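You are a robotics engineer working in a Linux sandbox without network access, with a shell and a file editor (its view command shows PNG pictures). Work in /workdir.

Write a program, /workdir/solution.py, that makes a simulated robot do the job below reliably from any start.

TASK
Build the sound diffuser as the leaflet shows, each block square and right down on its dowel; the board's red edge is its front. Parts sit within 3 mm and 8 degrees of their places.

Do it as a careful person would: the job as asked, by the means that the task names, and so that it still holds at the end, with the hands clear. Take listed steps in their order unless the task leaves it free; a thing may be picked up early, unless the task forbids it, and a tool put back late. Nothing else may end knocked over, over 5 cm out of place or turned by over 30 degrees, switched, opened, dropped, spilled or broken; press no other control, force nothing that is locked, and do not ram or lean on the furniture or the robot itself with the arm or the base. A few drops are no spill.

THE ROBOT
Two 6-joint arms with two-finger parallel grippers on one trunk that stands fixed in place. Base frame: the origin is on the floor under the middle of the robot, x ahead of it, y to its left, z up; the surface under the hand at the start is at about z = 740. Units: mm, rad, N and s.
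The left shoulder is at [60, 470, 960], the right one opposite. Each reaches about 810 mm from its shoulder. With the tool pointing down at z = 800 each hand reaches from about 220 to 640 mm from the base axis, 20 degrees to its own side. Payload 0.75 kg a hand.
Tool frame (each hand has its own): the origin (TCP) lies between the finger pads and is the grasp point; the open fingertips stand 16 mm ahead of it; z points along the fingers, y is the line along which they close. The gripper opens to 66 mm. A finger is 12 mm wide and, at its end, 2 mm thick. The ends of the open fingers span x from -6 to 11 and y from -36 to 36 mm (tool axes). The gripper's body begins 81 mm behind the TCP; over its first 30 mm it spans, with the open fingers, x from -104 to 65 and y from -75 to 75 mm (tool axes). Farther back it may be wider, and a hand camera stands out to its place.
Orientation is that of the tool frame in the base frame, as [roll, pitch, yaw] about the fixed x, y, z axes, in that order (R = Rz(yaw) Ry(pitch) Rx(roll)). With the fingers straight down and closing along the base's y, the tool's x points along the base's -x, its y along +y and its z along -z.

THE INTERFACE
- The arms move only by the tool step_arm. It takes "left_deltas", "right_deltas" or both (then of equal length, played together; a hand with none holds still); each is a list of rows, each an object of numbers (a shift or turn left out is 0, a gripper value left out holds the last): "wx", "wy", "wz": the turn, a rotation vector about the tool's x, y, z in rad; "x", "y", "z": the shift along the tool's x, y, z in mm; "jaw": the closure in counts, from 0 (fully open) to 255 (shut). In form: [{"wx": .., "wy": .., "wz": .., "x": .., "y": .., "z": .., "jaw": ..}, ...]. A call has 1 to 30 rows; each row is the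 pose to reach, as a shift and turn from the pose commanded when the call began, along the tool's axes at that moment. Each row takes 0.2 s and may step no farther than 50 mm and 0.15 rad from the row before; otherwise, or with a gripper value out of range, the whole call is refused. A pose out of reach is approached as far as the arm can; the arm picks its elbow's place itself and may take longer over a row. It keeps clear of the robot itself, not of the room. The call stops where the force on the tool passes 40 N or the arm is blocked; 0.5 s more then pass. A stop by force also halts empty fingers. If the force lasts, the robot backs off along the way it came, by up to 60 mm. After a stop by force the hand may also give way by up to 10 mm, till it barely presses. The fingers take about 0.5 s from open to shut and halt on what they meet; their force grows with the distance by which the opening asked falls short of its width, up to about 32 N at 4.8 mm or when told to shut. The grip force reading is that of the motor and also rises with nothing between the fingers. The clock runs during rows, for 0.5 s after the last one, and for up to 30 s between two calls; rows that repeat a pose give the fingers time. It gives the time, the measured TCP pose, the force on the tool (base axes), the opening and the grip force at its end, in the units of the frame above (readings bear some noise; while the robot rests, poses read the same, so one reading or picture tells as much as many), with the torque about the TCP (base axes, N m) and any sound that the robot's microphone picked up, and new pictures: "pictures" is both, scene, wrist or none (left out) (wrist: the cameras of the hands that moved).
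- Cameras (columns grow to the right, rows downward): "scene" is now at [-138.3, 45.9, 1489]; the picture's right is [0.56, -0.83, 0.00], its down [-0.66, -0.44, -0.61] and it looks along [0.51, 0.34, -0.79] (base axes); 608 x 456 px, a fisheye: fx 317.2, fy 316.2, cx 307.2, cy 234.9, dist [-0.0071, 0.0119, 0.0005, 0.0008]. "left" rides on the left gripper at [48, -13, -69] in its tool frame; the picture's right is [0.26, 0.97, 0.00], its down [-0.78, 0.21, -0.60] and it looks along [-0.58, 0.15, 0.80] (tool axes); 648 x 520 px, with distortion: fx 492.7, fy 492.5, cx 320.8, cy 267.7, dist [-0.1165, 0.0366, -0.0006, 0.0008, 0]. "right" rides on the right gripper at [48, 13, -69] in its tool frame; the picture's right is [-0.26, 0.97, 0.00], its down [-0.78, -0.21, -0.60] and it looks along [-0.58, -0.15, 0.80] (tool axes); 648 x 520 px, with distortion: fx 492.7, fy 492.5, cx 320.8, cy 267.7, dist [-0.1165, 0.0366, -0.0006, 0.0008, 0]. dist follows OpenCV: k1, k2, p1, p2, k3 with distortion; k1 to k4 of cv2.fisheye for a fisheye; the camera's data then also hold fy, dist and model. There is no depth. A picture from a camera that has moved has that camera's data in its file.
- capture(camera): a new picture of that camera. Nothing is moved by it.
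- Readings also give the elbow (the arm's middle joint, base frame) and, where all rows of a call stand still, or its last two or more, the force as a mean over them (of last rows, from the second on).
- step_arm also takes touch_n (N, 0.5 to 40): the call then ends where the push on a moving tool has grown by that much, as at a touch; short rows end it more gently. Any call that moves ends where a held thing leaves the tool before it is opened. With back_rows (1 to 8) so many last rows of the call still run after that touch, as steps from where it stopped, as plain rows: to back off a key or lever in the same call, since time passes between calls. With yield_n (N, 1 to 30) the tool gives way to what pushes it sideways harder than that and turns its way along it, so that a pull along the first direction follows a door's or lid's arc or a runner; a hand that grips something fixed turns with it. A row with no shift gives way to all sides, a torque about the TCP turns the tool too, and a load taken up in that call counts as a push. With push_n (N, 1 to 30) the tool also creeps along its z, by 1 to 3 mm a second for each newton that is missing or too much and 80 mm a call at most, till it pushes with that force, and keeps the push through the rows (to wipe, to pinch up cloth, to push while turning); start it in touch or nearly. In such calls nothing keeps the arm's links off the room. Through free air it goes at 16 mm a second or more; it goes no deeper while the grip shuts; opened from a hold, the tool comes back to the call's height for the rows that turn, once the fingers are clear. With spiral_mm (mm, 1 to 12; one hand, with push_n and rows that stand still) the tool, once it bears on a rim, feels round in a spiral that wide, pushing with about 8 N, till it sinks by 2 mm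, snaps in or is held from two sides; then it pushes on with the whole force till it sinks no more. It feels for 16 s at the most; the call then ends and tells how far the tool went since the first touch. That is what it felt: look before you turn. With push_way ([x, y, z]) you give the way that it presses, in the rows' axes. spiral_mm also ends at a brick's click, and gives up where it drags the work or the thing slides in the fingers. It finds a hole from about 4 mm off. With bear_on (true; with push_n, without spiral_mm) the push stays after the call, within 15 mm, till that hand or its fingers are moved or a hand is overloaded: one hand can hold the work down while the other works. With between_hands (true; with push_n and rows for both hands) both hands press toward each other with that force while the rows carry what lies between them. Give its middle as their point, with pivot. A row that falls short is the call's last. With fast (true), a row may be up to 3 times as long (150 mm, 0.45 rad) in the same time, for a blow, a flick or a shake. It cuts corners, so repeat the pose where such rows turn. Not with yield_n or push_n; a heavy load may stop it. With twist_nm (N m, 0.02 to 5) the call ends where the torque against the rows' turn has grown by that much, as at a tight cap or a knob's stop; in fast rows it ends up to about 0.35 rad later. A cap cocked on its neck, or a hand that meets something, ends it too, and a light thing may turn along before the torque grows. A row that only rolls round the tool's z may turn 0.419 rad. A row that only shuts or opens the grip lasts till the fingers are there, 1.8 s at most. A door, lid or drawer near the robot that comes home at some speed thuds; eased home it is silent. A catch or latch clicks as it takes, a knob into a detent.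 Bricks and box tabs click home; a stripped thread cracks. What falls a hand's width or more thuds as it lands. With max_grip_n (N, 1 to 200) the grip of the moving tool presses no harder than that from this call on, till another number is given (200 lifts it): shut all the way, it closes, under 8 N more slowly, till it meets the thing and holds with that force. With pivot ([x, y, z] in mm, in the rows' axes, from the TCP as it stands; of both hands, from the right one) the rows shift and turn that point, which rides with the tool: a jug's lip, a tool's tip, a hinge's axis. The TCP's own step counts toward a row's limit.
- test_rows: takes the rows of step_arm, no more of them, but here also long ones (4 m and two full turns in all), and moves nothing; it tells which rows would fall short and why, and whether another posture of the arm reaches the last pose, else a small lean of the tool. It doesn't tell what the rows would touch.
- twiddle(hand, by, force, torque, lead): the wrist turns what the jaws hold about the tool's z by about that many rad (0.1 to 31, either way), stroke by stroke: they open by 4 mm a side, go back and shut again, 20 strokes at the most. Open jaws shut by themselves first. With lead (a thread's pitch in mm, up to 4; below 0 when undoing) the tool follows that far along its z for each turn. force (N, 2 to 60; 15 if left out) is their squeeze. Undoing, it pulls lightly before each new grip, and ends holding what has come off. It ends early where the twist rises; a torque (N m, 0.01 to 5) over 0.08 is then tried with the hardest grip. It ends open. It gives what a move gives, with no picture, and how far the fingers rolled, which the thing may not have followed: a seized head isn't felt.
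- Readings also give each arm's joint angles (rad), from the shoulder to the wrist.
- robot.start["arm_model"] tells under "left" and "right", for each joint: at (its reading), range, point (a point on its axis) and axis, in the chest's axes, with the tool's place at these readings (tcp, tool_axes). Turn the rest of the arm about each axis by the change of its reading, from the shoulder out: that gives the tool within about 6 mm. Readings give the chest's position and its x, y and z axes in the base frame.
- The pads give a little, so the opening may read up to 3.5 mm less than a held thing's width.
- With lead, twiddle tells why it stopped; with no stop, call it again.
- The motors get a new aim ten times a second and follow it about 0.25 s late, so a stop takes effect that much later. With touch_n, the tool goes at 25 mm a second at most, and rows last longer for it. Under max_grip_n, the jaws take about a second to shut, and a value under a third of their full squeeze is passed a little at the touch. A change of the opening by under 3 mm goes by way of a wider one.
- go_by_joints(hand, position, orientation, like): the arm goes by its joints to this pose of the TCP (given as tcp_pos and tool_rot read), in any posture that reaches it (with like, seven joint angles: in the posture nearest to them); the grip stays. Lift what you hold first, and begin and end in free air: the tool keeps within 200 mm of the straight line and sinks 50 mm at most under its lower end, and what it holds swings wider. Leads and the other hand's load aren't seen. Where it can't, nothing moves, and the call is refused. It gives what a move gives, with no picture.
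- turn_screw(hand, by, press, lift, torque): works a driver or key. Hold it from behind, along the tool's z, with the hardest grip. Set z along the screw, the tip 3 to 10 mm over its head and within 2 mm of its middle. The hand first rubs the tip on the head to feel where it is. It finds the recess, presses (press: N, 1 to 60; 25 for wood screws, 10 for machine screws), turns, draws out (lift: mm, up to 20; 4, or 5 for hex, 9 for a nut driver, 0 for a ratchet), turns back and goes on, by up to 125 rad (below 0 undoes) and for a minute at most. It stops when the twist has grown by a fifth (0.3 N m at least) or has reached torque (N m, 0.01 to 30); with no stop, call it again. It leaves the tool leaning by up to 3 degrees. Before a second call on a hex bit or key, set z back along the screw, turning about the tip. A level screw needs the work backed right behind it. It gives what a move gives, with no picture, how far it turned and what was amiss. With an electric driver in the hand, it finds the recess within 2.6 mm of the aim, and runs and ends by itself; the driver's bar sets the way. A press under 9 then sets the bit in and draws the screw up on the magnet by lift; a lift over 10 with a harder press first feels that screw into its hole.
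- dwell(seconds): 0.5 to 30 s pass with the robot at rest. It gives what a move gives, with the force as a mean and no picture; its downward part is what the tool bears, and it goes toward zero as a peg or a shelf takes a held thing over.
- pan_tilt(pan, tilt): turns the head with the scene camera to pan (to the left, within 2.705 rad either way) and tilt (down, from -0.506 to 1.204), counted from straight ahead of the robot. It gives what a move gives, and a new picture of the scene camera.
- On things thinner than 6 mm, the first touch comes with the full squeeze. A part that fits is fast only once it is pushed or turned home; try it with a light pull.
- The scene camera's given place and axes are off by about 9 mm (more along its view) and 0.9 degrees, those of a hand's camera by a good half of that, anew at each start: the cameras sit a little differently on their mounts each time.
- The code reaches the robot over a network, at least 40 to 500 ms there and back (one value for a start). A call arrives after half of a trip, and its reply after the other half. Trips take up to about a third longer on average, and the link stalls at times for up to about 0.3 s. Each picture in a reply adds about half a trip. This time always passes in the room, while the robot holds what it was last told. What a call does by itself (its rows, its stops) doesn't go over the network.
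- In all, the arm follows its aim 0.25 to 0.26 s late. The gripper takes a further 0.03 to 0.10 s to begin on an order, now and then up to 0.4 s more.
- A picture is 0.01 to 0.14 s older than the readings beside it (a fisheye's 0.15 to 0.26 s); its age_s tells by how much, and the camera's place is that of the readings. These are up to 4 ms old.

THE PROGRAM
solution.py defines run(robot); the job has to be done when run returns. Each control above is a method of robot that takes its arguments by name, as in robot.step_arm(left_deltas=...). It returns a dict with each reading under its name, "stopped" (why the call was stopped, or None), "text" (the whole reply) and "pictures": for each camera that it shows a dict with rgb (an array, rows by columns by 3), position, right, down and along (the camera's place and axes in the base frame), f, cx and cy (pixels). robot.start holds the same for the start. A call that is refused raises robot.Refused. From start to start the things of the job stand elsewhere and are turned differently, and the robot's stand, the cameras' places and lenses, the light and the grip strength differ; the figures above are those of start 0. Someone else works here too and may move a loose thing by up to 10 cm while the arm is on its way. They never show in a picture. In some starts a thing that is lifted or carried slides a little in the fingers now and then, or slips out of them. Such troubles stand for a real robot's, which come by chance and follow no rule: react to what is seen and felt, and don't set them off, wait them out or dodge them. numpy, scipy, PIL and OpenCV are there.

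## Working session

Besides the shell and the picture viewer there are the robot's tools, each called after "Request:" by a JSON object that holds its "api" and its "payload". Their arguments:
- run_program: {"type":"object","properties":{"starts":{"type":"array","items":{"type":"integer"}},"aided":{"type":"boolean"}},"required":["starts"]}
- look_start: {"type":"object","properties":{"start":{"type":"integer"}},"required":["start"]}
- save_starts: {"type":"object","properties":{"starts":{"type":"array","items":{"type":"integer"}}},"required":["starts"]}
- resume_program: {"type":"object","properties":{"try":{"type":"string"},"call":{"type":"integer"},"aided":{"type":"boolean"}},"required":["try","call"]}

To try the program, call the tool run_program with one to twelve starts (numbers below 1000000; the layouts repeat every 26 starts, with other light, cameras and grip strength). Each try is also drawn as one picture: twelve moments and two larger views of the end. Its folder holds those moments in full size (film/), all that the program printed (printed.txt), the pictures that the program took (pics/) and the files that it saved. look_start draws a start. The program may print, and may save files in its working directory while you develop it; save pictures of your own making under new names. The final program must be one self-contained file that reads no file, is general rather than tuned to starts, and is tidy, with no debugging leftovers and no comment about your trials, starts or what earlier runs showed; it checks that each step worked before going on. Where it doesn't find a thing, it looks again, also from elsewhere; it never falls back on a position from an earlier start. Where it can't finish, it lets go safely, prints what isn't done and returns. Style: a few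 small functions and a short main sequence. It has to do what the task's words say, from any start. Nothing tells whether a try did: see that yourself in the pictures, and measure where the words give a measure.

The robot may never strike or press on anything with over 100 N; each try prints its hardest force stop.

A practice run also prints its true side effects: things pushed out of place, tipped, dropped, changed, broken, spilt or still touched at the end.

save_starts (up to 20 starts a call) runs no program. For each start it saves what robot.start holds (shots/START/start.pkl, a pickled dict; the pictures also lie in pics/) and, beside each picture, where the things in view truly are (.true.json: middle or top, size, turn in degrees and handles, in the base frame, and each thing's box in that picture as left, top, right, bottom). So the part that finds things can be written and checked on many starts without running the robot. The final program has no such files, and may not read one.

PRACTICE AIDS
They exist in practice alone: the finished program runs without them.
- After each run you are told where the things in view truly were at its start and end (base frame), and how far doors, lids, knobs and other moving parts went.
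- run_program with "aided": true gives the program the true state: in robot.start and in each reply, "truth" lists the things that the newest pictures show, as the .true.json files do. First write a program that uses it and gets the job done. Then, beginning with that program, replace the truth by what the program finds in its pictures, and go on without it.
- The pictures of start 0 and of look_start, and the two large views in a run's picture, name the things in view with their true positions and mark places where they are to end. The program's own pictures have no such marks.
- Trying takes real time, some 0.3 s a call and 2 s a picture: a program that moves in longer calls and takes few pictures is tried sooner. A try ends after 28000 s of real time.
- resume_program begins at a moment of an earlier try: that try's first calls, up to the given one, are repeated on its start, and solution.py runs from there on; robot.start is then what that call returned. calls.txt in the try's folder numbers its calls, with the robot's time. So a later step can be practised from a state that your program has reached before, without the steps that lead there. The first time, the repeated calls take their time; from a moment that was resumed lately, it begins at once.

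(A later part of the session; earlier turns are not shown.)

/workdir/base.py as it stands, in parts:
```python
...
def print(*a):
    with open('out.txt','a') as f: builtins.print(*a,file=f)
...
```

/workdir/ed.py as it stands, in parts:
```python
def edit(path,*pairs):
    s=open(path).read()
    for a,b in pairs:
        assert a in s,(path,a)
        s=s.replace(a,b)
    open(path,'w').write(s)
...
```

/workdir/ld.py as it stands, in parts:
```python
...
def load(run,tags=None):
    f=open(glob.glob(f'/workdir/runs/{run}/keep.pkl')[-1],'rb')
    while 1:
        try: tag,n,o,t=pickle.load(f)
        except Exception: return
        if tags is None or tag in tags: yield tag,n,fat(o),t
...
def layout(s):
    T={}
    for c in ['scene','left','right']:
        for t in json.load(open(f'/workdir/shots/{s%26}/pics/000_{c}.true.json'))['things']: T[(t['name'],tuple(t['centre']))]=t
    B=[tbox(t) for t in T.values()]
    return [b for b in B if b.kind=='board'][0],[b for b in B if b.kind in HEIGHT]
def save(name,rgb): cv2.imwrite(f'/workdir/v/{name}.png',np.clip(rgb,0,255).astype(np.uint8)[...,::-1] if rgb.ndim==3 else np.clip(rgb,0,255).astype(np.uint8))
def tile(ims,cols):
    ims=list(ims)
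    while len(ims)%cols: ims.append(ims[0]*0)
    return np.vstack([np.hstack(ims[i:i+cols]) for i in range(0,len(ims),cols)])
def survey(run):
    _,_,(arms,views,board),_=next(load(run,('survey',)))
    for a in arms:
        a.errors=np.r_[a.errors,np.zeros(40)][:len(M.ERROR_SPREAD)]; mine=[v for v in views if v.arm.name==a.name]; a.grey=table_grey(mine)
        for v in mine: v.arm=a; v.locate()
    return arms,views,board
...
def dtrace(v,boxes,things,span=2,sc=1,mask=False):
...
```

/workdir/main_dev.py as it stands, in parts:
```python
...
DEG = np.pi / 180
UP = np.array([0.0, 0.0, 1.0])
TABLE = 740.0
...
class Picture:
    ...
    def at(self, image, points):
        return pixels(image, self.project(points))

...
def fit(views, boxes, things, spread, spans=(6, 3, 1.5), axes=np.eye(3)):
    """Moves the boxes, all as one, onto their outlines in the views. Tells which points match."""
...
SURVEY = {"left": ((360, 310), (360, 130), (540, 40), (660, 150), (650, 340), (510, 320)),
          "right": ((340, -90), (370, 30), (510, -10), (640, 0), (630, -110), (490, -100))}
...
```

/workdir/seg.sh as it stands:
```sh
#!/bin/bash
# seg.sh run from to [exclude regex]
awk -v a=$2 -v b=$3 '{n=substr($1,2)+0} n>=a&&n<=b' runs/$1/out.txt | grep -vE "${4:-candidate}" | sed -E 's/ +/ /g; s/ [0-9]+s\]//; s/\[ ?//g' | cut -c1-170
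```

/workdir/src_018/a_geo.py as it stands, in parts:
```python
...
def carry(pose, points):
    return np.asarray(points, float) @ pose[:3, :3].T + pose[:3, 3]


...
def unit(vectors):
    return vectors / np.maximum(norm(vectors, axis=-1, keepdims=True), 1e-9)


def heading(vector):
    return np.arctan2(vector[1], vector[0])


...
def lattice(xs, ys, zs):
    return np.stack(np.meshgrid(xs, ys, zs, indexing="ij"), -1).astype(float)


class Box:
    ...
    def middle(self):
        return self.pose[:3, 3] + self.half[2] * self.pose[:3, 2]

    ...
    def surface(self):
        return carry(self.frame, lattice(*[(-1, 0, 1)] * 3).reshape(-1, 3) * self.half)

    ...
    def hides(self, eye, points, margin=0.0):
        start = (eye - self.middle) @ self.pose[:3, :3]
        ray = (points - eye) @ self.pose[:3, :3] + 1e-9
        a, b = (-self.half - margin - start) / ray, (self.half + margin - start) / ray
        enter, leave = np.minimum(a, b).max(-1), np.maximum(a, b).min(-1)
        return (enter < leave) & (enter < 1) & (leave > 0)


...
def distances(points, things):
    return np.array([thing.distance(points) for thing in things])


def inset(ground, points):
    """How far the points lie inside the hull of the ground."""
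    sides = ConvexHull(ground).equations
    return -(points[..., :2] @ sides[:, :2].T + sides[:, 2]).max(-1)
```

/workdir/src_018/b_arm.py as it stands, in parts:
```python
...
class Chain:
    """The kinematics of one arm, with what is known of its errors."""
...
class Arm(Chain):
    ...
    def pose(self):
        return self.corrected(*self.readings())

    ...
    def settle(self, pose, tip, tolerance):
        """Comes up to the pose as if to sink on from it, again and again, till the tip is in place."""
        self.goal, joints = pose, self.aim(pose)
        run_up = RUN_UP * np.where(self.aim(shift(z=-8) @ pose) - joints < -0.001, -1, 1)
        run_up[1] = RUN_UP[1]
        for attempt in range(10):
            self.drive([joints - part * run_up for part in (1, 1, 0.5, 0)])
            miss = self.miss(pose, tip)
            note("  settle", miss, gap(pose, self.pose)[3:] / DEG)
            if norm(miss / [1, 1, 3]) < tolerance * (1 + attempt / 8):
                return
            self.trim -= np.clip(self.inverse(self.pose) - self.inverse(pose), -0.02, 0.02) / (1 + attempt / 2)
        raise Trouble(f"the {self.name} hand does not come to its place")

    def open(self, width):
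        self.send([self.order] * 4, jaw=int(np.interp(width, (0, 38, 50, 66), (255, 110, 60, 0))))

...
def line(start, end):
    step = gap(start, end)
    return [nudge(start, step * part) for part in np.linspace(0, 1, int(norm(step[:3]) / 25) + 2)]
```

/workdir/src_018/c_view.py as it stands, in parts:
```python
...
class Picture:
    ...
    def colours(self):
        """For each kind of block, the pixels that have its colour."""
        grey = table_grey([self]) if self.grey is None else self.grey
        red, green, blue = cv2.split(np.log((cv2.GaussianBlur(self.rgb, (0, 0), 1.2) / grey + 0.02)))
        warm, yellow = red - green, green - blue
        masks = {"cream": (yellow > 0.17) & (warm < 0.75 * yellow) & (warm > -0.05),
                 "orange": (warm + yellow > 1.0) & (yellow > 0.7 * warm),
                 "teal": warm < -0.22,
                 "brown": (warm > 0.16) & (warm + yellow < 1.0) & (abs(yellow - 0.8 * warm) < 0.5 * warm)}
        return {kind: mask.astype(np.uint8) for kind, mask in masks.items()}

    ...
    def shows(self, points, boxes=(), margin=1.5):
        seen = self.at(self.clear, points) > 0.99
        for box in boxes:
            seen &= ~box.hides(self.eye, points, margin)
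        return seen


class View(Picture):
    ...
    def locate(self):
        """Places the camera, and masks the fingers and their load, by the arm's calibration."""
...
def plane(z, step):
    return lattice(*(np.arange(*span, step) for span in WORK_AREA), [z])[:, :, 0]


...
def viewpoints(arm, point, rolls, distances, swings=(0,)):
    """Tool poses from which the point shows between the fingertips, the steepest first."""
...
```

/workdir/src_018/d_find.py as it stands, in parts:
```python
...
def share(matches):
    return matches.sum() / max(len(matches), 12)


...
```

```bash
cd /workdir
./seg.sh 018_start106 186 345; echo; ./seg.sh 018_start105 388 440
```

```text
188 board 0.99 0.15 -1.18 -0. -0.25] 364
188 seated 1.0 0.1 0.15 -0.03] 36 cream
188 MOVE cream left (array(338., 76., 753.]), 0, 1.7, 60.0), (array(579., 196., 771.]), 0, 3.2, 52.0)] True
192 pre 1.0 0.34 0.19 0. ]
197 hover 1.0 -0.18 0.06 0.66 0.03] 73
198 settle -1.44 1.73 0.05] -0.23 -0.03 -0.08]
199 settle 1.21 -1.83 -0.02] 0.04 0.09 0.04]
200 settle -0.76 0.99 2.46] 0.03 -0.21 0.04]
201 down -0.69 0.5 2.06]
206 load 0.98 37.3 -1.97 -1.98 -0.18] 1
210 load 0.98 37.3 -0.02 0.03 0.14] 1
210 board 1.0 0.39 0.49 0.04 0. ] 39
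211 settle 1.77 -0.99 2.45] -0.12 -0.24 -0.12]
212 settle -2.09 1.51 -1.33] 0.05 0.15 0.27]
213 settle -2.38 0.84 -4.47] 0.39 0.62 0.17]
214 settle -1.96 1.27 -6.29] 0.2 0.54 -0.06]
215 settle -1.24 -1.3 -0.12] 0.03 0.1 -0.06]
216 settle -0.76 -1.12 2.53] -0.26 -0.39 0.04]
217 settle -0.78 0.61 3.16] 0.06 -0.26 -0.01]
218 settle -1.01 1.58 1.77] 0.02 -0.02 0.05]
219 settle -0.38 1.2 -0.62] 0.03 0.1 0.05]
220 settle -0.28 1.61 -0.24] -0.11 -0.11 -0.07]
220 TROUBLE the left hand does not come to its place
323 board 0.74 -0.18 -0.07 0.01 0.18] 4218
323 seated 0.0 0.0 0. 0.] 0 cream
323 tumbled cream 524.17 106.07 800. ] 0.36, 0.39, 0.26, 0.38, 0.22, 0.39, 0.29, 0.39]
323 hole brown 567. 298. 790.] 1 0.51 1.05
323 hole brown 567. 298. 790.] 1 0.4 0.98
323 hole brown 567. 298. 790.] 1 0.65 1.07
323 hole brown 567. 298. 790.] 1 0.59 1.07
323 hole brown 567. 298. 790.] 1 0.65 1.04
323 hole brown 567. 298. 790.] 1 0.81 1.04
323 hole teal 300. 158. 778.] 1 0.81 0.97
323 hole teal 376. 282. 778.] 1 0.64 0.96
323 hole teal 376. 282. 778.] 1 0.58 0.98
323 hole cream 309. 287. 753.] 1 0.71 1.02
323 hole cream 309. 287. 753.] 1 0.92 0.98
323 hole cream 309. 287. 753.] 1 0.98 1.0
323 hole teal 466. 283. 778.] 1 0.6 1.01
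323 hole teal 466. 283. 778.] 1 0.61 1.02
323 hole teal 466. 283. 778.] 1 0.57 1.03
323 hole teal 466. 283. 778.] 1 0.85 1.01
323 hole teal 466. 283. 778.] 1 0.67 0.97
323 hole teal 466. 283. 778.] 1 0.79 1.03
323 hole teal 466. 283. 778.] 1 0.79 1.0
323 hole orange 650. 230. 765.] 1 0.56 1.04
323 hole orange 650. 230. 765.] 1 0.57 1.03
323 hole orange 650. 230. 765.] 1 0.51 1.02
323 hole orange 650. 230. 765.] 1 0.5 1.03
323 hole orange 650. 230. 765.] 1 0.74 1.02
323 hole orange 650. 230. 765.] 1 0.59 1.03
323 hole orange 650. 230. 765.] 1 0.55 1.02
323 hole orange 650. 230. 765.] 1 0.83 1.04
323 hole teal 412. -9. 777.] 1 0.89 1.02
323 hole teal 412. -9. 777.] 1 0.92 0.98
323 hole teal 412. -9. 777.] 1 0.9 1.02
323 hole teal 412. -9. 777.] 1 0.9 1.01
323 hole teal 412. -9. 777.] 1 0.93 1.01
323 hole teal 412. -9. 777.] 1 0.93 1.03
323 hole teal 412. -9. 777.] 1 0.93 0.96
323 hole teal 412. -9. 777.] 1 0.97 1.0
323 hole teal 412. -9. 777.] 1 0.96 1.01
323 hole teal 412. -9. 777.] 1 0.83 1.03
323 hole orange 419. -86. 765.] 1 0.93 1.05
323 hole orange 419. -86. 765.] 1 0.94 1.06
323 hole orange 419. -86. 765.] 1 0.98 1.08
323 hole orange 419. -86. 765.] 1 0.98 1.05
323 hole orange 419. -86. 765.] 1 0.92 1.06
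323 hole orange 419. -86. 765.] 1 0.99 1.06
323 hole orange 419. -86. 765.] 1 0.99 1.04
323 hole orange 419. -86. 765.] 1 0.76 1.01
323 hole brown 576. -31. 790.] 1 0.75 0.99
323 hole brown 576. -31. 790.] 1 0.85 0.98
323 hole brown 576. -31. 790.] 1 0.75 0.97
323 hole brown 576. -31. 790.] 1 0.8 0.98
323 hole brown 576. -31. 790.] 1 0.71 0.97
323 hole brown 576. -31. 790.] 1 0.81 0.97
323 hole brown 576. -31. 790.] 1 0.92 1.02
323 hole brown 576. -31. 790.] 1 0.93 1.01
323 hole brown 576. -31. 790.] 1 0.67 1.02
323 hole brown 576. -31. 790.] 1 0.72 1.02
323 hole orange 564. -118. 765.] 1 0.84 0.96
323 hole orange 564. -118. 765.] 1 0.93 0.97
323 hole orange 564. -118. 765.] 1 0.93 0.94
323 hole orange 564. -118. 765.] 1 0.87 0.96
323 hole orange 564. -118. 765.] 1 0.89 0.97
323 hole orange 564. -118. 765.] 1 0.95 0.94
323 hole orange 564. -118. 765.] 1 0.67 1.03
323 hole brown 473. -7. 790.] 1 0.81 1.04
323 hole brown 473. -7. 790.] 1 0.8 1.03
323 hole brown 473. -7. 790.] 1 0.81 1.03
323 hole brown 473. -7. 790.] 1 0.86 1.0
323 hole brown 473. -7. 790.] 1 0.86 1.02
323 hole brown 473. -7. 790.] 1 0.88 1.04
323 hole brown 473. -7. 790.] 1 0.97 1.0
323 hole brown 473. -7. 790.] 1 0.81 1.01
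323 hole brown 646. -2. 790.] 1 0.64 1.08
323 hole brown 646. -2. 790.] 1 0.72 1.07
323 hole brown 646. -2. 790.] 1 0.62 1.07
323 hole brown 646. -2. 790.] 1 0.7 1.08
323 hole brown 646. -2. 790.] 1 0.61 1.1
323 hole brown 646. -2. 790.] 1 0.71 1.07
323 hole brown 646. -2. 790.] 1 0.87 1.08
323 hole brown 646. -2. 790.] 1 0.83 1.07
323 STOCK 13 1 ]
323 MOVE cream left unload (array(314., -30., 752.]), 0, 1.9, 0)]
327 load 1.0 37.3 -0.29 0.28 -0.23] 1
328 settle -1.57 -1.04 2.28] -0.17 -0.17 0.1 ]
329 lower 14 -1.77 -0.6 2.94] 0.7 -1.2 1.4]
330 lower 5 -1.81 -0.47 1.73] 1. -1.1 1.6]
331 lower 0 -2.27 0.57 0.85] -1.3 2.5 7.5]
333 MOVE cream left (array(314., -30., 752.]), 0, 1.7, 60.0), (array(579., 197., 771.]), 0, 3.2, 52.0)] True
338 pre 1.0 -2.28 0.81 0. ]
343 hover 1.0 0.08 -0.18 0.67 0.14] 72
344 settle -1.82 -0.14 0.96] -0.13 -0.14 -0.11]
345 settle 1.58 -0.01 0.97] -0.26 -0.13 -0.22]

389 board 0.92 -1.24 0.3 0. 0.74] 354
389 seated 1.0 0.8 0.09 -0.17] 31 cream
389 MOVE cream left (array(415., 327., 753.]), 0, 2.4, 60.0), (array(479., 163., 771.]), 0, 3.3, 52.0)] True
393 pre 1.0 0.1 0.04 0. ]
398 hover 1.0 0.01 0.33 0.86 0.12] 77
399 settle 0.43 0.1 -1.4 ] 0.02 -0.09 -0.1 ]
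400 down 0.24 -0.05 -0.64]
404 load 1.0 37.1 0.35 -1.17 -0.07] 1
408 load 0.98 37.1 0.05 0.03 0.11] 1
408 board 0.97 0.17 0.27 0.04 -0.04] 172
409 settle -0.08 0.78 1.47] -0.09 -0.4 0.09]
410 settle 0.42 -0.68 -0.08] 0.01 0.05 -0.09]
411 settle 0.09 -0.1 0.32] 0.02 0.07 0.08]
412 lower 28 -0.67 0.27 -0.56] -1.5 1.1 1.6]
413 lower 21 0.71 -0.76 0.92] 1.9 -1.2 1.6]
414 lower 14 0.37 -0.65 0.53] 1. -0.6 2. ]
415 lower 5 0.33 -0.55 5.22] 0.6 0.2 14.9]
417 load 0.77 37.1 -3.53 1.54 -10.93] 14
420 load 0.87 37.1 3.17 -2.75 2.5 ] 1
420 board 0.99 -4.29 2.55 0. -0.19] 170
421 settle 0.22 -0.3 1.39] -0.13 -0.16 -0.07]
422 lower 28 -0.63 0.12 1.51] 1.5 -0.7 1.9]
423 lower 21 -0.2 -0.39 0.91] 1.4 -2.2 1.7]
424 lower 14 -1.5 -0.29 -0.01] -1.5 2.1 2.3]
425 lower 5 0.15 -0.19 2.16] -2.7 2. 4.1]
426 lower 0 -0.1 -0.55 4.27] -3.6 2.6 11.6]
428 load 0.82 37.1 -2.32 2.07 -0.65] 1
435 board 0.89 -0.46 -0.59 0. 0.05] 386
435 seated 1.0 1.4 -0.14 0. ] 31 cream
435 MOVE orange right (array(468., -89., 765.]), 6, 2.7, 60.0), (array(398., -54., 765.]), 6, 1.7, 60.0)] False
```

View /workdir/runs/018_start106/film.png

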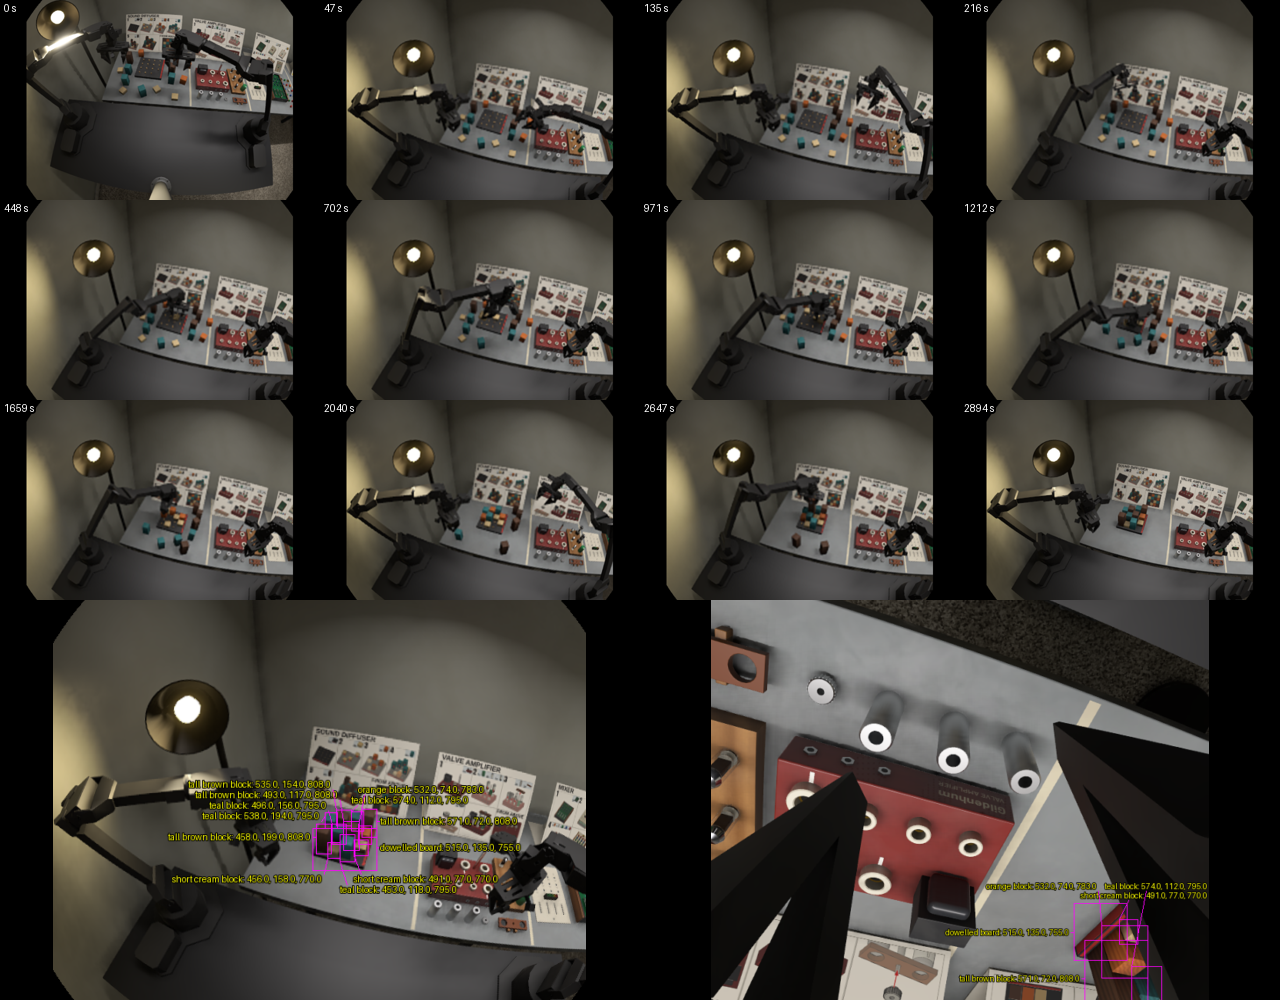

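```bash
cd /workdir && cat > t2.py <<'EOF'
from ld import *
import types
for run in ['018_start104','018_start105','018_start106','018_start107','018_start108','018_start116']:
    out=[];cnt=0
    for tag,n,o,t in load(run,('state','hover','board','pre')):
        if tag=='state': ground=o[5]; continue
        if tag=='board' and len(o[0])!=1: continue
        v,parts=(o[0][0],o[1]) if tag=='board' else (o[0],o[2])
        j=types.SimpleNamespace(parts=parts,ground=ground); cnt+=1
        grid = plane(TABLE, 3)
        bare = v.shows(grid, parts, 4) & (inset(ground, grid) > 0) & (norm(grid - v.eye, axis=2) < 420)
        covered = sum(v.at(mask, grid) for mask in v.colours.values()) > 0
        d=ndimage.distance_transform_cdt(bare&covered).max()*2-1
        if d>=5: out.append((tag,n,int(d)))
    print(run,cnt,out)
EOF
python3 t2.py; ls runs/018_start104 | head; cat runs/018_start104/calls.txt | sed -n 1,4p | cut -c1-200
```

```text
018_start104 78 []
018_start105 81 [('hover', 204, 5)]
018_start106 86 []
018_start107 75 []
018_start108 76 []
018_start116 80 [('hover', 197, 5)]
calls.txt
film
film.png
keep.pkl
main_used.py
out.txt
pics
printed.txt
rec.pkl
solution.py
1 1.6 s go_by_joints
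2 3.7 s go_by_joints
3 4.9 s pan_tilt
4 11.4 s step_arm
```

```bash
cd /workdir && cat > t3.py <<'EOF'
from ld import *
for run,n0 in [('018_start105',204),('018_start106',870),('018_start116',197)]:
    S=[(n,o) for tag,n,o,t in load(run,('state',))]
    a=[o for n,o in S if n<n0][-1]; b=[o for n,o in S if n>n0][0]
    for x in a[2]:
        if min(norm(x.middle-y.middle) for y in b[2])>3: print(run,'from',x.kind,x.middle,heading(x.pose[:,0])/DEG)
    for y in b[2]:
        if min(norm(x.middle-y.middle) for x in a[2])>3: print(run,'to',y.kind,y.middle,heading(y.pose[:,0])/DEG,'inset',inset(a[5],y.middle), 'room',distances(y.surface(),[z for z in b[2]+[b[1]] if z is not y]).min())
EOF
python3 t3.py; ./seg.sh 018_start108 515 545; ./seg.sh 018_start116 1050 1101
```

```text
018_start105 from cream [378.94  53.04 752.5 ] 47.00186615815122
018_start105 to cream [327.81 -15.14 752.5 ] 46.41665948180829 inset -5.350527314147712 room 87.50139872972208
018_start106 from teal [375.75 281.95 777.5 ] 1.740992494897538
018_start106 to teal [315.29 307.64 777.5 ] 4.204896484276731 inset 9.340284326402951 room 109.51819073675946
018_start116 from cream [393.25  78.07 752.5 ] 14.090237718875848
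018_start116 to cream [363.51 136.67 752.5 ] 12.575345398482701 inset 43.25815415336206 room 15.463506412660799
515 load 1.0 36.9 -0.12 0.26 0.21] 1
519 load 0.99 36.9 0.11 -0.06 0.11] 1
519 board 1.0 0.96 0.01 0. 0.1 ] 66
520 settle -0.41 -0.04 2.17] 0.02 -0.29 -0.36]
521 settle -1.72 0.08 -3.97] -0.01 0.35 0.36]
522 settle 0.23 -0.68 0.45] 0.01 -0.01 -0.14]
523 lower 49 0.61 -1.09 2.84] 1.4 -1.1 2. ]
524 lower 42 -0.6 -0.16 -0.87] 2.4 -1.8 1.3]
525 lower 35 -1.15 -0.12 -1.39] -8. 6.4 -1.2]
526 lower 28 0.64 -1.49 1.49] -0.6 -0.4 1.2]
527 lower 21 2.72 -1.97 3.73] 5.4 -3.1 10.9]
528 lower 14 3.67 -2.14 10.57] 4.8 -3.9 10.5]
530 load 0.99 36.9 1.34 -0.65 1.3 ] 1
531 sway -1.32 2.21 16.31] -2.2 2.3 0. ]
532 lower 5 -0.82 0.49 -0.09] 3.1 -2.2 1. ]
533 lower 0 -1.5 0.97 0.11] -6.1 3.2 5. ]
540 board 0.87 -1.64 0.78 0. 0.03] 403
540 seated 0.97 0.2 -0.21 0.28] 33 teal
540 MOVE teal left (array(602., 282., 778.]), 12, 2.3, 60.0), (array(509., 90., 796.]), 12, 2.3, 60.0)] True
544 pre 1.0 -0.03 0.17 -0. ]
1051 load 0.99 36.9 1.22 0.02 0. ] 1
1055 load 0.86 36.9 0.3 0.02 0.2 ] 1
1055 board 1.0 -0.05 -0.15 -0. 0.06] 56
1056 settle -0.07 0.63 1.72] 0.08 0.08 0.08]
1057 settle -0.73 -0.6 -3. ] -0.05 0.24 -0.1 ]
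1058 settle -1.11 0.21 -0.98] 0.25 0.15 0.01]
1059 settle -0.49 0.3 -2.41] 0.19 0.1 0.1 ]
1060 settle 0.75 0.09 4.1 ] -0.13 -0.34 -0.1 ]
1061 settle 1.04 0.19 2.19] -0.13 -0.45 -0.04]
1062 settle -0.14 0.92 1.5 ] -0.03 -0.16 -0.04]
1063 settle -0.1 0.71 -0.99] -0.02 -0.15 0.16]
1064 lower 98 -0.5 -0.21 -0.48] 11. -7.7 0.9]
1065 lower 91 -0.25 -0.56 -0.87] 10.2 -9.4 1.7]
1066 lower 84 0.08 -0.89 0.04] 9.9 -8.9 1.8]
1067 lower 77 -1.66 0.07 -2.73] 10.7 -8.9 0.4]
1068 lower 70 0.04 -1.38 0.91] 4.9 -3.4 1.8]
1069 lower 63 1.35 -0.34 2. ] 8.9 -7.2 1.3]
1070 lower 56 0.94 -0.14 2.61] 9.3 -6.5 1.1]
1071 lower 49 0.14 0.4 0.28] 9.2 -6.5 0. ]
1072 lower 42 1.28 0.68 3.51] 3.6 -2. 1.7]
1073 lower 35 -0.02 0.93 1.09] 2.4 -1.7 2. ]
1074 lower 28 -0.21 -0.45 1.6 ] 2.1 -0.5 1.8]
1075 lower 21 -0.26 -0.44 0.89] 2.5 -2. 2.1]
1076 lower 14 0.3 -0.92 1.8 ] 2.5 -0.9 1.1]
1077 lower 5 2.03 -0.71 4.52] 5.4 -4. 11.9]
1079 load 0.76 37.2 2.12 -0.64 1.32] 14
1080 lower 0 -1.08 -0. 0.34] 8.4 -5.6 3.5]
1087 board 0.93 -0.25 -0.03 -0. 0.01] 429
1087 seated 1.0 0.2 -0.23 0.21] 36 brown
1099 board 0.92 -0.03 0.23 -0. -0.08] 1303
1099 seated 1.0 0.2 0.36 -0.21] 51 cream
1099 seated 1.0 0.2 -0.21 -0.43] 51 cream
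1099 seated 1.0 0.3 0.15 0.25] 75 cream
1099 seated 0.9 0.4 -0.01 -0. ] 51 cream
1099 seated 0.7 0.1 0.13 0.22] 69 orange
1099 seated 0.48 0.3 0.02 -0.07] 81 orange
1099 seated 0.99 0.1 0.09 -0.17] 72 orange
1099 seated 0.99 0.2 -0.17 -0.07] 69 teal
1099 seated 0.93 0.1 -0.37 0.14] 81 teal
1099 seated 0.98 0.4 -0.03 -0.12] 104 teal
1099 seated 0.99 0.2 -0.06 -0.11] 69 teal
1099 seated 0.9 0.3 0.01 -0.09] 99 brown
1099 seated 0.98 0.0 -0.12 0.2 ] 84 brown
1099 seated 1.0 0.4 0.14 -0.08] 72 brown
1099 seated 0.96 0.8 -0.37 0.24] 78 brown
1101 real 1745 cpu 164
```

```bash
cd /workdir && cat > t3.py <<'EOF'
from ld import *
for run in ['018_start104','018_start105','018_start106','018_start107','018_start108','018_start116']:
    for tag,n,o,t in load(run,('board',)): pass
    views,parts,seats=o; out=[]
    for b in parts[1:]:
        seen=copy.copy(b); m=fit(views,[seen],[p for p in parts if p is not b],np.array([1,1,4,1e-4,1e-4,.05]),(3,1.5))
        out.append(f'{b.kind[0]}{share(m):.2f}/{seen.middle[2]-b.middle[2]:.1f}')
        if share(m)<.6: bad=(views,b,parts)
    print(run,*out)
views,b,parts=bad
save('a',tile([dtrace(v,[b],parts,1.5,1,True)[100:420,130:530] for v in views]+[dtrace(v,[],parts,1.5,1)[100:420,130:530] for v in views],3))
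EOF
python3 t3.py
```

```text
018_start104 c1.00/0.0 c1.00/1.4 c1.00/-0.5 c1.00/0.2 o0.94/0.1 o0.85/-1.0 o0.95/-0.4 t1.00/0.4 t0.91/2.4 t1.00/-1.2 t1.00/1.3 b0.94/-1.6 b0.99/-0.5 b1.00/-1.3 b0.97/-0.2
018_start105 c1.00/0.3 c1.00/0.2 c1.00/0.1 c1.00/0.7 o0.74/0.6 o0.84/-0.6 o0.99/-0.2 t1.00/-0.1 t0.87/-0.2 t1.00/-0.2 t0.97/-0.5 b0.93/-1.0 b0.99/-0.1 b1.00/0.0 b0.79/1.4
018_start106 c1.00/0.3 c1.00/-0.5 c1.00/0.8 c1.00/0.3 o0.77/3.6 o1.00/-0.1 o0.57/0.2 t0.91/0.4 t1.00/1.0 t1.00/0.6 t0.96/0.0 b1.00/1.1 b0.99/-0.4 b0.95/-0.6 b1.00/-0.0
018_start107 c1.00/0.3 c0.94/1.1 c1.00/0.8 c0.84/0.7 o1.00/-0.1 o0.93/0.7 o0.88/0.9 t1.00/0.4 t0.95/0.6 t0.93/0.6 t0.97/0.6 b0.97/0.1 b0.95/0.0 b0.89/0.3 b0.99/0.8
018_start108 c1.00/-1.4 c1.00/1.2 c1.00/-1.1 c0.98/-1.1 o0.94/-1.4 o0.92/-1.4 o0.98/-1.7 t1.00/-0.6 t0.88/-0.2 t1.00/-0.7 t1.00/0.0 b0.93/-1.2 b0.96/-0.6 b0.99/-0.5 b0.97/-0.3
018_start116 c1.00/0.4 c1.00/0.8 c1.00/0.4 c0.94/1.7 o0.70/-0.4 o0.70/0.1 o0.99/0.7 t0.99/-0.6 t0.89/-1.5 t0.99/2.0 t1.00/-0.4 b0.88/-1.3 b0.98/-0.4 b1.00/-1.8 b0.96/1.3
```

View /workdir/v/a.png

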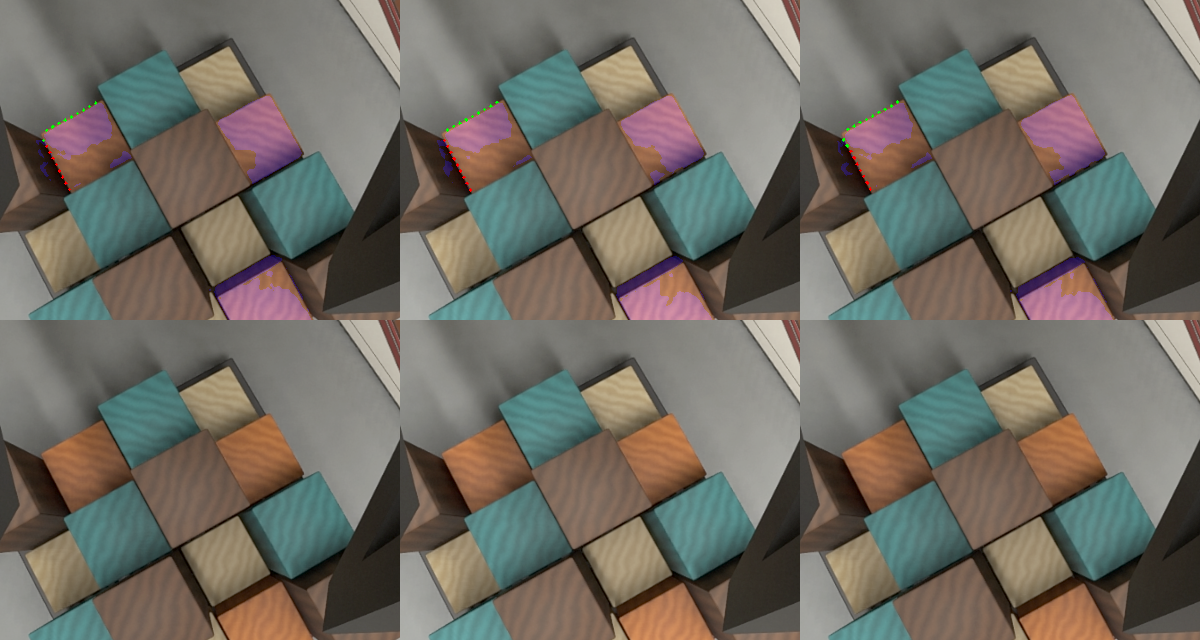

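```bash
cd /workdir && cat > t4.py <<'EOF'
from ld import *
def faces(b):
    out=[]
    for ax in range(3):
        for s in (1,-1):
            g=[(-.7,0,.7)]*3; g[ax]=[s]; n=np.zeros(3); n[ax]=s
            out.append((carry(b.frame,lattice(*g).reshape(-1,3)*b.half),b.pose[:3,:3]@n))
    return out
D=collections.defaultdict(list)
for run in sys.argv[1:]:
    for tag,n,o,t in load(run,('pre','board','hover','load')):
        if tag=='board': v,parts=o[0][0],o[1]
        elif tag=='load': v,parts=o[0],[o[1]]; v.load=None; v.locate()
        else: v,parts=o[0],o[2]
        L=np.log(cv2.GaussianBlur(v.rgb,(0,0),1.2)/v.grey+.02)
        for b in parts:
            if b.kind=='board':
                P=carry(b.pose,lattice(np.arange(-70,71,20),[-85],[18.6]).reshape(-1,3)); s=v.shows(P,parts[1:],3)
                if s.any(): D['red'].append(v.at(L,P[s]))
                P=carry(b.pose,lattice(np.arange(-80,81,40),np.arange(-40,81,40),[18]).reshape(-1,3)); s=v.shows(P,parts[1:],3)
                if s.any(): D['board'].append(v.at(L,P[s]))
                P=lattice(np.arange(330,660,25),np.arange(-60,380,25),[740]).reshape(-1,3); s=v.shows(P,parts,4)
                if s.any(): D['table'].append(v.at(L,P[s]))
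                continue
            for P,nn in faces(b):
                if unit(v.eye-P[4])@nn>.25:
                    s=v.shows(P,[p for p in parts if p is not b and p.kind!='board'],2)&~parts[0].hides(v.eye,P) if tag!='load' else v.shows(P)
                    if s.any(): D[b.kind+('T' if nn[2]>.5 else 'S')].append(v.at(L,P[s]))
D={k:np.vstack(x) for k,x in D.items()}; pickle.dump(D,open('col.pkl','wb'))
im=np.full((700,900,3),255,np.uint8); col=dict(cream=(200,180,0),orange=(255,120,0),teal=(0,160,160),brown=(110,50,20),red=(255,0,80),board=(0,0,255),table=(130,130,130))
for k,L in sorted(D.items(),reverse=True):
    w,y=L[:,0]-L[:,1],L[:,1]-L[:,2]
    print(k,len(L),'warm',np.percentile(w,[1,10,50,90,99]),'yel',np.percentile(y,[1,10,50,90,99]),'sum',np.percentile(w+y,[1,10,50,90,99]))
    for a,b in list(zip(w,y))[::max(1,len(w)//4000)]: cv2.circle(im,(int(300+a*300),int(600-b*300)),0,col[k.rstrip('TS')],-1)
for x in np.arange(-1,2.1,.5): cv2.line(im,(int(300+x*300),0),(int(300+x*300),699),(200,200,200)); cv2.line(im,(0,int(600-x*300)),(899,int(600-x*300)),(200,200,200))
save('a',im)
EOF
python3 t4.py 018_start104 018_start105 018_start106 018_start107 018_start108 018_start116
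```

```text
tealT 4746 warm [-0.89 -0.71 -0.63 -0.56 -0.5 ] yel [-0.04 -0.03 -0.02  0.01  0.14] sum [-0.8  -0.71 -0.65 -0.58 -0.51]
tealS 3834 warm [-0.97 -0.81 -0.67 -0.43 -0.23] yel [-0.04 -0.02  0.01  0.1   0.31] sum [-0.9  -0.8  -0.66 -0.38 -0.03]
table 19381 warm [-0.03 -0.02 -0.01  0.    0.01] yel [-0.02 -0.01 -0.    0.02  0.04] sum [-0.04 -0.03 -0.01  0.01  0.04]
red 1151 warm [0.61 0.73 0.94 1.12 1.22] yel [0.02 0.03 0.06 0.12 0.16] sum [0.63 0.76 1.01 1.24 1.36]
orangeT 4300 warm [0.52 0.55 0.59 0.64 0.77] yel [0.44 0.54 0.62 0.74 1.12] sum [0.97 1.1  1.21 1.37 1.87]
orangeS 2684 warm [0.45 0.58 0.65 0.79 1.05] yel [0.33 0.56 0.78 1.06 1.33] sum [0.81 1.15 1.44 1.81 2.14]
creamT 5645 warm [0.11 0.12 0.14 0.17 0.21] yel [0.24 0.27 0.31 0.36 0.55] sum [0.34 0.4  0.45 0.53 0.75]
creamS 2859 warm [0.07 0.14 0.17 0.26 0.49] yel [0.15 0.29 0.36 0.53 0.73] sum [0.26 0.44 0.54 0.76 1.07]
brownT 3879 warm [0.22 0.25 0.29 0.33 0.48] yel [0.13 0.16 0.19 0.27 0.5 ] sum [0.36 0.41 0.48 0.6  0.96]
brownS 4556 warm [0.16 0.24 0.35 0.45 0.57] yel [0.1  0.19 0.29 0.47 0.59] sum [0.27 0.43 0.64 0.92 1.14]
board 871 warm [0.   0.02 0.03 0.04 0.13] yel [-0.02 -0.01 -0.    0.02  0.2 ] sum [0.   0.01 0.02 0.05 0.33]
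```

View /workdir/v/a.png

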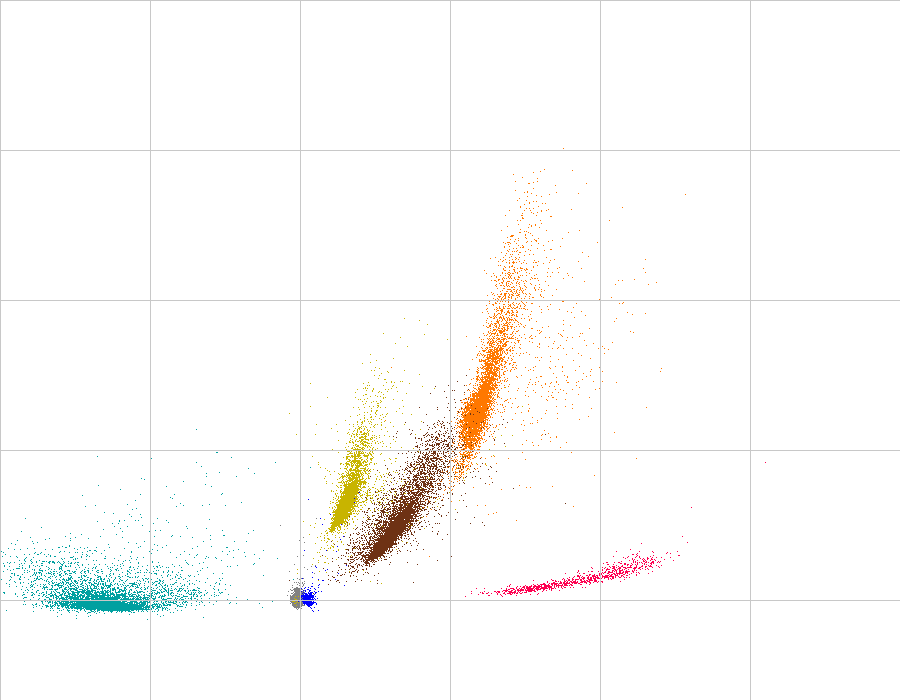

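```bash
cd /workdir && cat > t1.py <<'EOF'
from ed import *
edit('src/c_view.py',
('''"orange": (warm + yellow > 1.0) & (yellow > 0.7 * warm),''','''"orange": (warm > 0.48) & (yellow > 0.5 * warm),'''),
('''"brown": (warm > 0.16) & (warm + yellow < 1.0) & (abs(yellow - 0.8 * warm) < 0.5 * warm)}''','''"brown": (warm > 0.14) & (warm < 0.5) & (abs(yellow - 0.85 * warm) < 0.5 * warm)}'''))
edit('src/b_arm.py',('for attempt in range(10):','for attempt in range(16):'),('(1 + attempt / 8)','(1 + attempt / 8 + (attempt / 10) ** 3)'))
EOF
python3 t1.py; ./mk.sh; sed -i '/^views,b,parts=bad/,$d' t3.py; python3 t3.py; sed -i 's/^for k,L in sorted(D.items(),reverse=True):/for k,L in [x for x in sorted(D.items(),reverse=True) if x[0][:2] in ("or","br")]:/' t4.py; python3 t4.py 017_start10 017_start5 017_start3 017_start12 2>&1 | tail -4
```

```text
018_start104 c1.00/0.0 c1.00/1.4 c1.00/-0.5 c1.00/0.2 o0.98/0.1 o1.00/-0.9 o0.95/-0.4 t1.00/0.4 t0.91/2.4 t1.00/-1.2 t1.00/1.3 b0.94/-1.6 b0.99/-0.5 b0.99/-1.3 b0.98/-0.2
018_start105 c1.00/0.3 c1.00/0.2 c1.00/0.1 c1.00/0.7 o1.00/1.0 o1.00/-0.7 o0.99/-0.2 t1.00/-0.1 t0.87/-0.2 t1.00/-0.2 t0.97/-0.5 b0.93/-1.0 b0.99/-0.1 b0.97/-0.1 b0.79/1.5
018_start106 c1.00/0.3 c1.00/-0.5 c1.00/0.8 c1.00/0.3 o0.98/4.8 o1.00/-0.1 o1.00/0.3 t0.91/0.4 t1.00/1.0 t1.00/0.6 t0.96/0.0 b1.00/1.1 b0.99/-0.4 b0.95/-0.6 b0.96/0.0
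018_start107 c1.00/0.3 c0.94/1.1 c1.00/0.8 c0.84/0.7 o1.00/-0.1 o1.00/0.5 o0.89/1.0 t1.00/0.4 t0.95/0.6 t0.93/0.6 t0.97/0.6 b0.97/0.1 b0.95/0.0 b0.89/0.3 b0.99/0.8
018_start108 c1.00/-1.4 c1.00/1.2 c1.00/-1.1 c0.98/-1.1 o1.00/-1.2 o1.00/-1.4 o0.98/-1.7 t1.00/-0.6 t0.88/-0.2 t1.00/-0.7 t1.00/0.0 b0.93/-1.2 b0.96/-0.6 b0.99/-0.4 b0.97/-0.3
018_start116 c1.00/0.4 c1.00/0.8 c1.00/0.4 c0.94/1.7 o0.83/0.4 o0.70/-0.0 o1.00/0.6 t0.99/-0.6 t0.89/-1.5 t0.99/2.0 t1.00/-0.4 b0.88/-1.3 b0.98/-0.4 b1.00/-1.8 b0.97/1.4
orangeT 684 warm [0.53 0.56 0.6  0.67 0.79] yel [0.51 0.57 0.64 0.89 1.17] sum [1.05 1.14 1.24 1.57 1.92]
orangeS 719 warm [0.46 0.59 0.66 0.77 0.99] yel [0.35 0.58 0.81 1.1  1.32] sum [0.82 1.19 1.47 1.85 2.11]
brownT 701 warm [0.22 0.25 0.29 0.34 0.51] yel [0.12 0.16 0.2  0.29 0.52] sum [0.34 0.42 0.49 0.61 0.99]
brownS 924 warm [0.16 0.23 0.35 0.45 0.58] yel [0.11 0.19 0.29 0.48 0.61] sum [0.28 0.43 0.63 0.92 1.11]
```

```bash
cd /workdir && diff -r src src_018 | head -40; ls runs | tail -3
```

```text
diff -r src/b_arm.py src_018/b_arm.py
234c234
<         for attempt in range(16):
---
>         for attempt in range(10):
238c238
<             if norm(miss / [1, 1, 3]) < tolerance * (1 + attempt / 8 + (attempt / 10) ** 3):
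---
>             if norm(miss / [1, 1, 3]) < tolerance * (1 + attempt / 8):
diff -r src/c_view.py src_018/c_view.py
28c28
<                  "orange": (warm > 0.48) & (yellow > 0.5 * warm),
---
>                  "orange": (warm + yellow > 1.0) & (yellow > 0.7 * warm),
30c30
<                  "brown": (warm > 0.14) & (warm < 0.5) & (abs(yellow - 0.85 * warm) < 0.5 * warm)}
---
>                  "brown": (warm > 0.16) & (warm + yellow < 1.0) & (abs(yellow - 0.8 * warm) < 0.5 * warm)}
018_start107
018_start108
018_start116
```

```bash
cd /workdir && cat > t2.py <<'EOF'
from ld import *
arms,views,board=survey('018_start106')
S=[views[9:[v.arm.name for v in views].index('left')],views[[v.arm.name for v in views].index('left')+9:]]
print([len(s) for s in S])
g=lattice(np.arange(780,190,-40),np.arange(480,-271,-40),[790])[:,:,0]
for s in S:
    c=sum(v.shows(g)&(unit(g-v.eye)[...,2]<-.6) for v in s)
    for x,r in zip(g[:,0,0],c): print(int(x),''.join('%x'%k for k in r))
    print()
EOF
python3 t2.py
```

```text
[12, 10]
780 0000000000233467322
740 0000000001236777543
700 0000000003577777633
660 0000000036789986442
620 00000002578999a8532
580 000000235889aaa8641
540 000000232566aaa8652
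500 0000013435568878642
460 0000004445689a87512
420 0000003445688877621
380 0000001124446756522
340 0000000013336644422
300 0000011133444444422
260 0000001123444332222
220 0000001211222220011

780 0000000011111000000
740 0000000221121110000
700 0000011233342111100
660 0000113444432111210
620 0001234544433212210
580 0033456655543322110
540 2445676565554321111
500 3445656354343331111
460 3455655454343321111
420 2455565533432110000
380 1344566433431111000
340 3233444222431111000
300 2233334222221111100
260 1112332331111111100
220 0002221111110000000
```

```bash
cd /workdir && cat > cover.py <<'EOF'
from ld import *
LP=pickle.load(open('lamps.pkl','rb'))
arms,views,board=survey('018_start106'); V={v.arm.name:v for v in views}
def poses(arm):
    for spot,roll in itertools.product(M.SURVEY[arm.name],(-35,35)):
        yield next(viewpoints(arm,np.r_[spot,TABLE+40],[roll],(260,210),(0,45,90)),None)
g=lattice(np.arange(740,230,-50),np.arange(440,150,-40),[790])[:,:,0]; mn=[]
for s in range(26):
    if s==23: continue
    board,B=layout(s); cnt=np.zeros(len(B),int); out=[]; c=0
    for name in ('left','right'):
        arm=Chain(name)
        if name=='left': arm.lamp=LP[s]
        P=list(poses(arm)); out.append(''.join('.' if p is not None else 'x' for p in P))
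        out.append(len(list(viewpoints(arm, board.pose[:3, 3] + 25 * UP, range(-120, 121, 30), (170, 220, 280), range(-60, 61, 30)))))
        for p in P:
            if p is None: continue
            v=V[name]; v.pose=p@arm.mount; c=c+(v.shows(g)&(unit(g-v.eye)[...,2]<-.5))
            cnt+=[v.shows(b.surface()[2::3],[o for o in B if o is not b]).mean()>.85 and unit(b.middle-v.eye)[2]<-.5 for b in B]
    mn.append(c); print(s,out,sorted(cnt.tolist())[:3],B[cnt.argmin()].middle)
print(np.c_[g[:,0,0].astype(int),np.min(mn,0),np.median(mn,0).astype(int)])
EOF
python3 cover.py
```

```text
0 ['............', 263, '............', 61] [2, 4, 4] [683. 271. 790.]
1 ['............', 217, '............', 61] [3, 4, 5] [353.  234.  752.5]
2 ['........xx..', 185, '............', 86] [2, 3, 4] [300.  155.  777.5]
3 ['........xx..', 183, '............', 91] [2, 3, 4] [364.  157.  777.5]
4 ['........x...', 209, '............', 70] [3, 4, 4] [381.  168.  777.5]
5 ['............', 437, '............', 124] [2, 3, 3] [483.  387.  777.5]
6 ['........xx..', 219, '............', 97] [2, 3, 3] [342.  202.  777.5]
7 ['............', 240, '............', 83] [3, 3, 4] [366.  256.  752.5]
8 ['........x...', 218, '............', 83] [2, 3, 4] [347.  167.  777.5]
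9 ['........x...', 267, '............', 130] [2, 3, 4] [295.  213.  752.5]
10 ['............', 265, '............', 94] [3, 3, 3] [473.  335.  752.5]
11 ['............', 193, '............', 61] [3, 4, 4] [371.  271.  752.5]
12 ['............', 306, '............', 85] [2, 4, 4] [527.  337.  777.5]
13 ['............', 269, '............', 83] [3, 3, 3] [354.  292.  752.5]
14 ['............', 320, '............', 46] [2, 4, 4] [492.  382.  777.5]
15 ['......x.xxx.', 125, '............', 156] [0, 1, 2] [621. 361. 765.]
16 ['........x...', 297, '............', 103] [3, 3, 3] [314.  169.  752.5]
17 ['........xx..', 185, '............', 84] [2, 2, 3] [314.  175.  752.5]
18 ['............', 319, '............', 97] [3, 3, 4] [349.  176.  777.5]
19 ['........xx..', 192, '............', 102] [2, 4, 6] [369.  149.  777.5]
20 ['........x...', 218, '............', 83] [3, 3, 4] [350.  265.  752.5]
21 ['............', 292, '............', 86] [3, 3, 4] [348.  190.  777.5]
22 ['........xx..', 169, '............', 86] [2, 3, 3] [293.  201.  752.5]
24 ['............', 235, '............', 56] [1, 3, 4] [620. 336. 765.]
25 ['............', 473, '............', 114] [2, 3, 4] [481.  344.  752.5]
[[740   0   0   0   0   0   3   3   6   2   3   4   5   4   7   6   9]
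 [690   0   0   0   1   2   3   7   8   4   4   4   6   6   7  10  10]
 [640   1   1   4   5   8   6   9  10   4   4   6   8   9  10  12  12]
 [590   1   2   5   8   9   9   9  11   4   5   7   9  10  12  12  13]
 [540   2   4   6   7  10  10   8   9   4   4   6   8  11  12  11  11]
 [490   3   2   3   7   7   7   6   9   4   4   4   7   8   9   7  10]
 [440   3   4   5   5   7   7   6   8   4   4   5   5   7   9   8   9]
 [390   1   3   4   5   4   6   7   7   2   3   4   5   5   6   8   9]
 [340   2   2   2   3   3   5   3   3   3   3   3   5   4   6   4   4]
 [290   1   1   2   3   4   4   3   4   2   2   3   3   5   5   4   4]
 [240   0   0   0   1   2   2   2   2   1   1   1   3   2   3   3   4]]
```

```bash
cd /workdir && sed -e 's/(260,210),(0,45,90)/(260,210,165),(0,45,90)/' -e 's/^def poses/M.SURVEY["left"]=((330, 330), (310, 190), (380, 90), (540, 40), (660, 150), (640, 260), (640, 370), (500, 330))\ndef poses/' cover.py > t2.py && python3 t2.py | cut -c1-120
```

```text
0 ['................', 263, '............', 61] [4, 4, 5] [353.  -86.  752.5]
1 ['................', 217, '............', 61] [4, 4, 5] [353.  234.  752.5]
2 ['............x...', 185, '............', 86] [4, 4, 5] [310.  285.  752.5]
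3 ['............x...', 183, '............', 91] [4, 4, 4] [358.  242.  752.5]
4 ['............xx..', 209, '............', 70] [3, 4, 5] [381.  168.  777.5]
5 ['................', 437, '............', 124] [2, 4, 4] [396.  397.  752.5]
6 ['............x...', 219, '............', 97] [4, 4, 4] [290.  297.  752.5]
7 ['................', 240, '............', 83] [4, 4, 4] [366.  256.  752.5]
8 ['............xx..', 218, '............', 83] [5, 5, 5] [394.  -93.  752.5]
9 ['............xx..', 267, '............', 130] [3, 4, 4] [ 280.  -134.   752.5]
10 ['................', 265, '............', 94] [3, 4, 5] [632. 280. 790.]
11 ['............x...', 193, '............', 61] [4, 4, 5] [ 336.  -131.   752.5]
12 ['................', 306, '............', 85] [4, 4, 4] [338.  204.  752.5]
13 ['................', 269, '............', 83] [3, 3, 5] [447.  345.  752.5]
14 ['................', 320, '............', 46] [3, 4, 4] [374.  361.  752.5]
15 ['..x.....x...xxx.', 125, '............', 156] [1, 2, 2] [287.  258.  752.5]
16 ['............xx..', 297, '............', 103] [1, 3, 5] [604. 346. 765.]
17 ['............xx..', 185, '............', 84] [4, 4, 4] [ 294.  -119.   752.5]
18 ['................', 319, '............', 97] [3, 4, 4] [636. 281. 790.]
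19 ['............xx..', 192, '............', 102] [5, 5, 5] [342.  276.  752.5]
20 ['............xx..', 218, '............', 83] [3, 4, 5] [619. 270. 790.]
21 ['................', 292, '............', 86] [4, 4, 5] [348.  190.  777.5]
22 ['............x...', 169, '............', 86] [3, 3, 3] [293.  201.  752.5]
24 ['................', 235, '............', 56] [3, 3, 4] [620. 336. 765.]
25 ['................', 473, '............', 114] [3, 3, 4] [562.  342.  777.5]
[[740   1   2   2   2   1   5   5   7   2   4   4   4   4   6   6   9]
 [690   1   1   2   4   4   5   8   8   3   4   5   7   6   6  11  10]
 [640   2   1   4   7   7   8  11  11   4   5   6   9   8  10  13  13]
 [590   2   2   5   8   8   9  11  11   5   5   7   9  10  11  14  13]
 [540   3   3   6   6   9   8  10  11   5   5   7   7  10  11  11  12]
 [490   3   3   4   6   7   6   6   8   5   4   5   9   8   6   7  10]
 [440   3   3   5   5   4   5   6  10   3   4   6   6   7   6   7  10]
 [390   2   2   4   5   4   6   8   9   4   4   6   7   7   7   8  10]
 [340   2   2   2   3   4   4   3   5   3   3   3   4   6   5   5   6]
 [290   1   2   2   2   4   4   4   6   2   3   3   4   5   7   6   6]
 [240   0   1   2   1   3   2   2   3   1   2   3   1   4   5   5   4]]
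```

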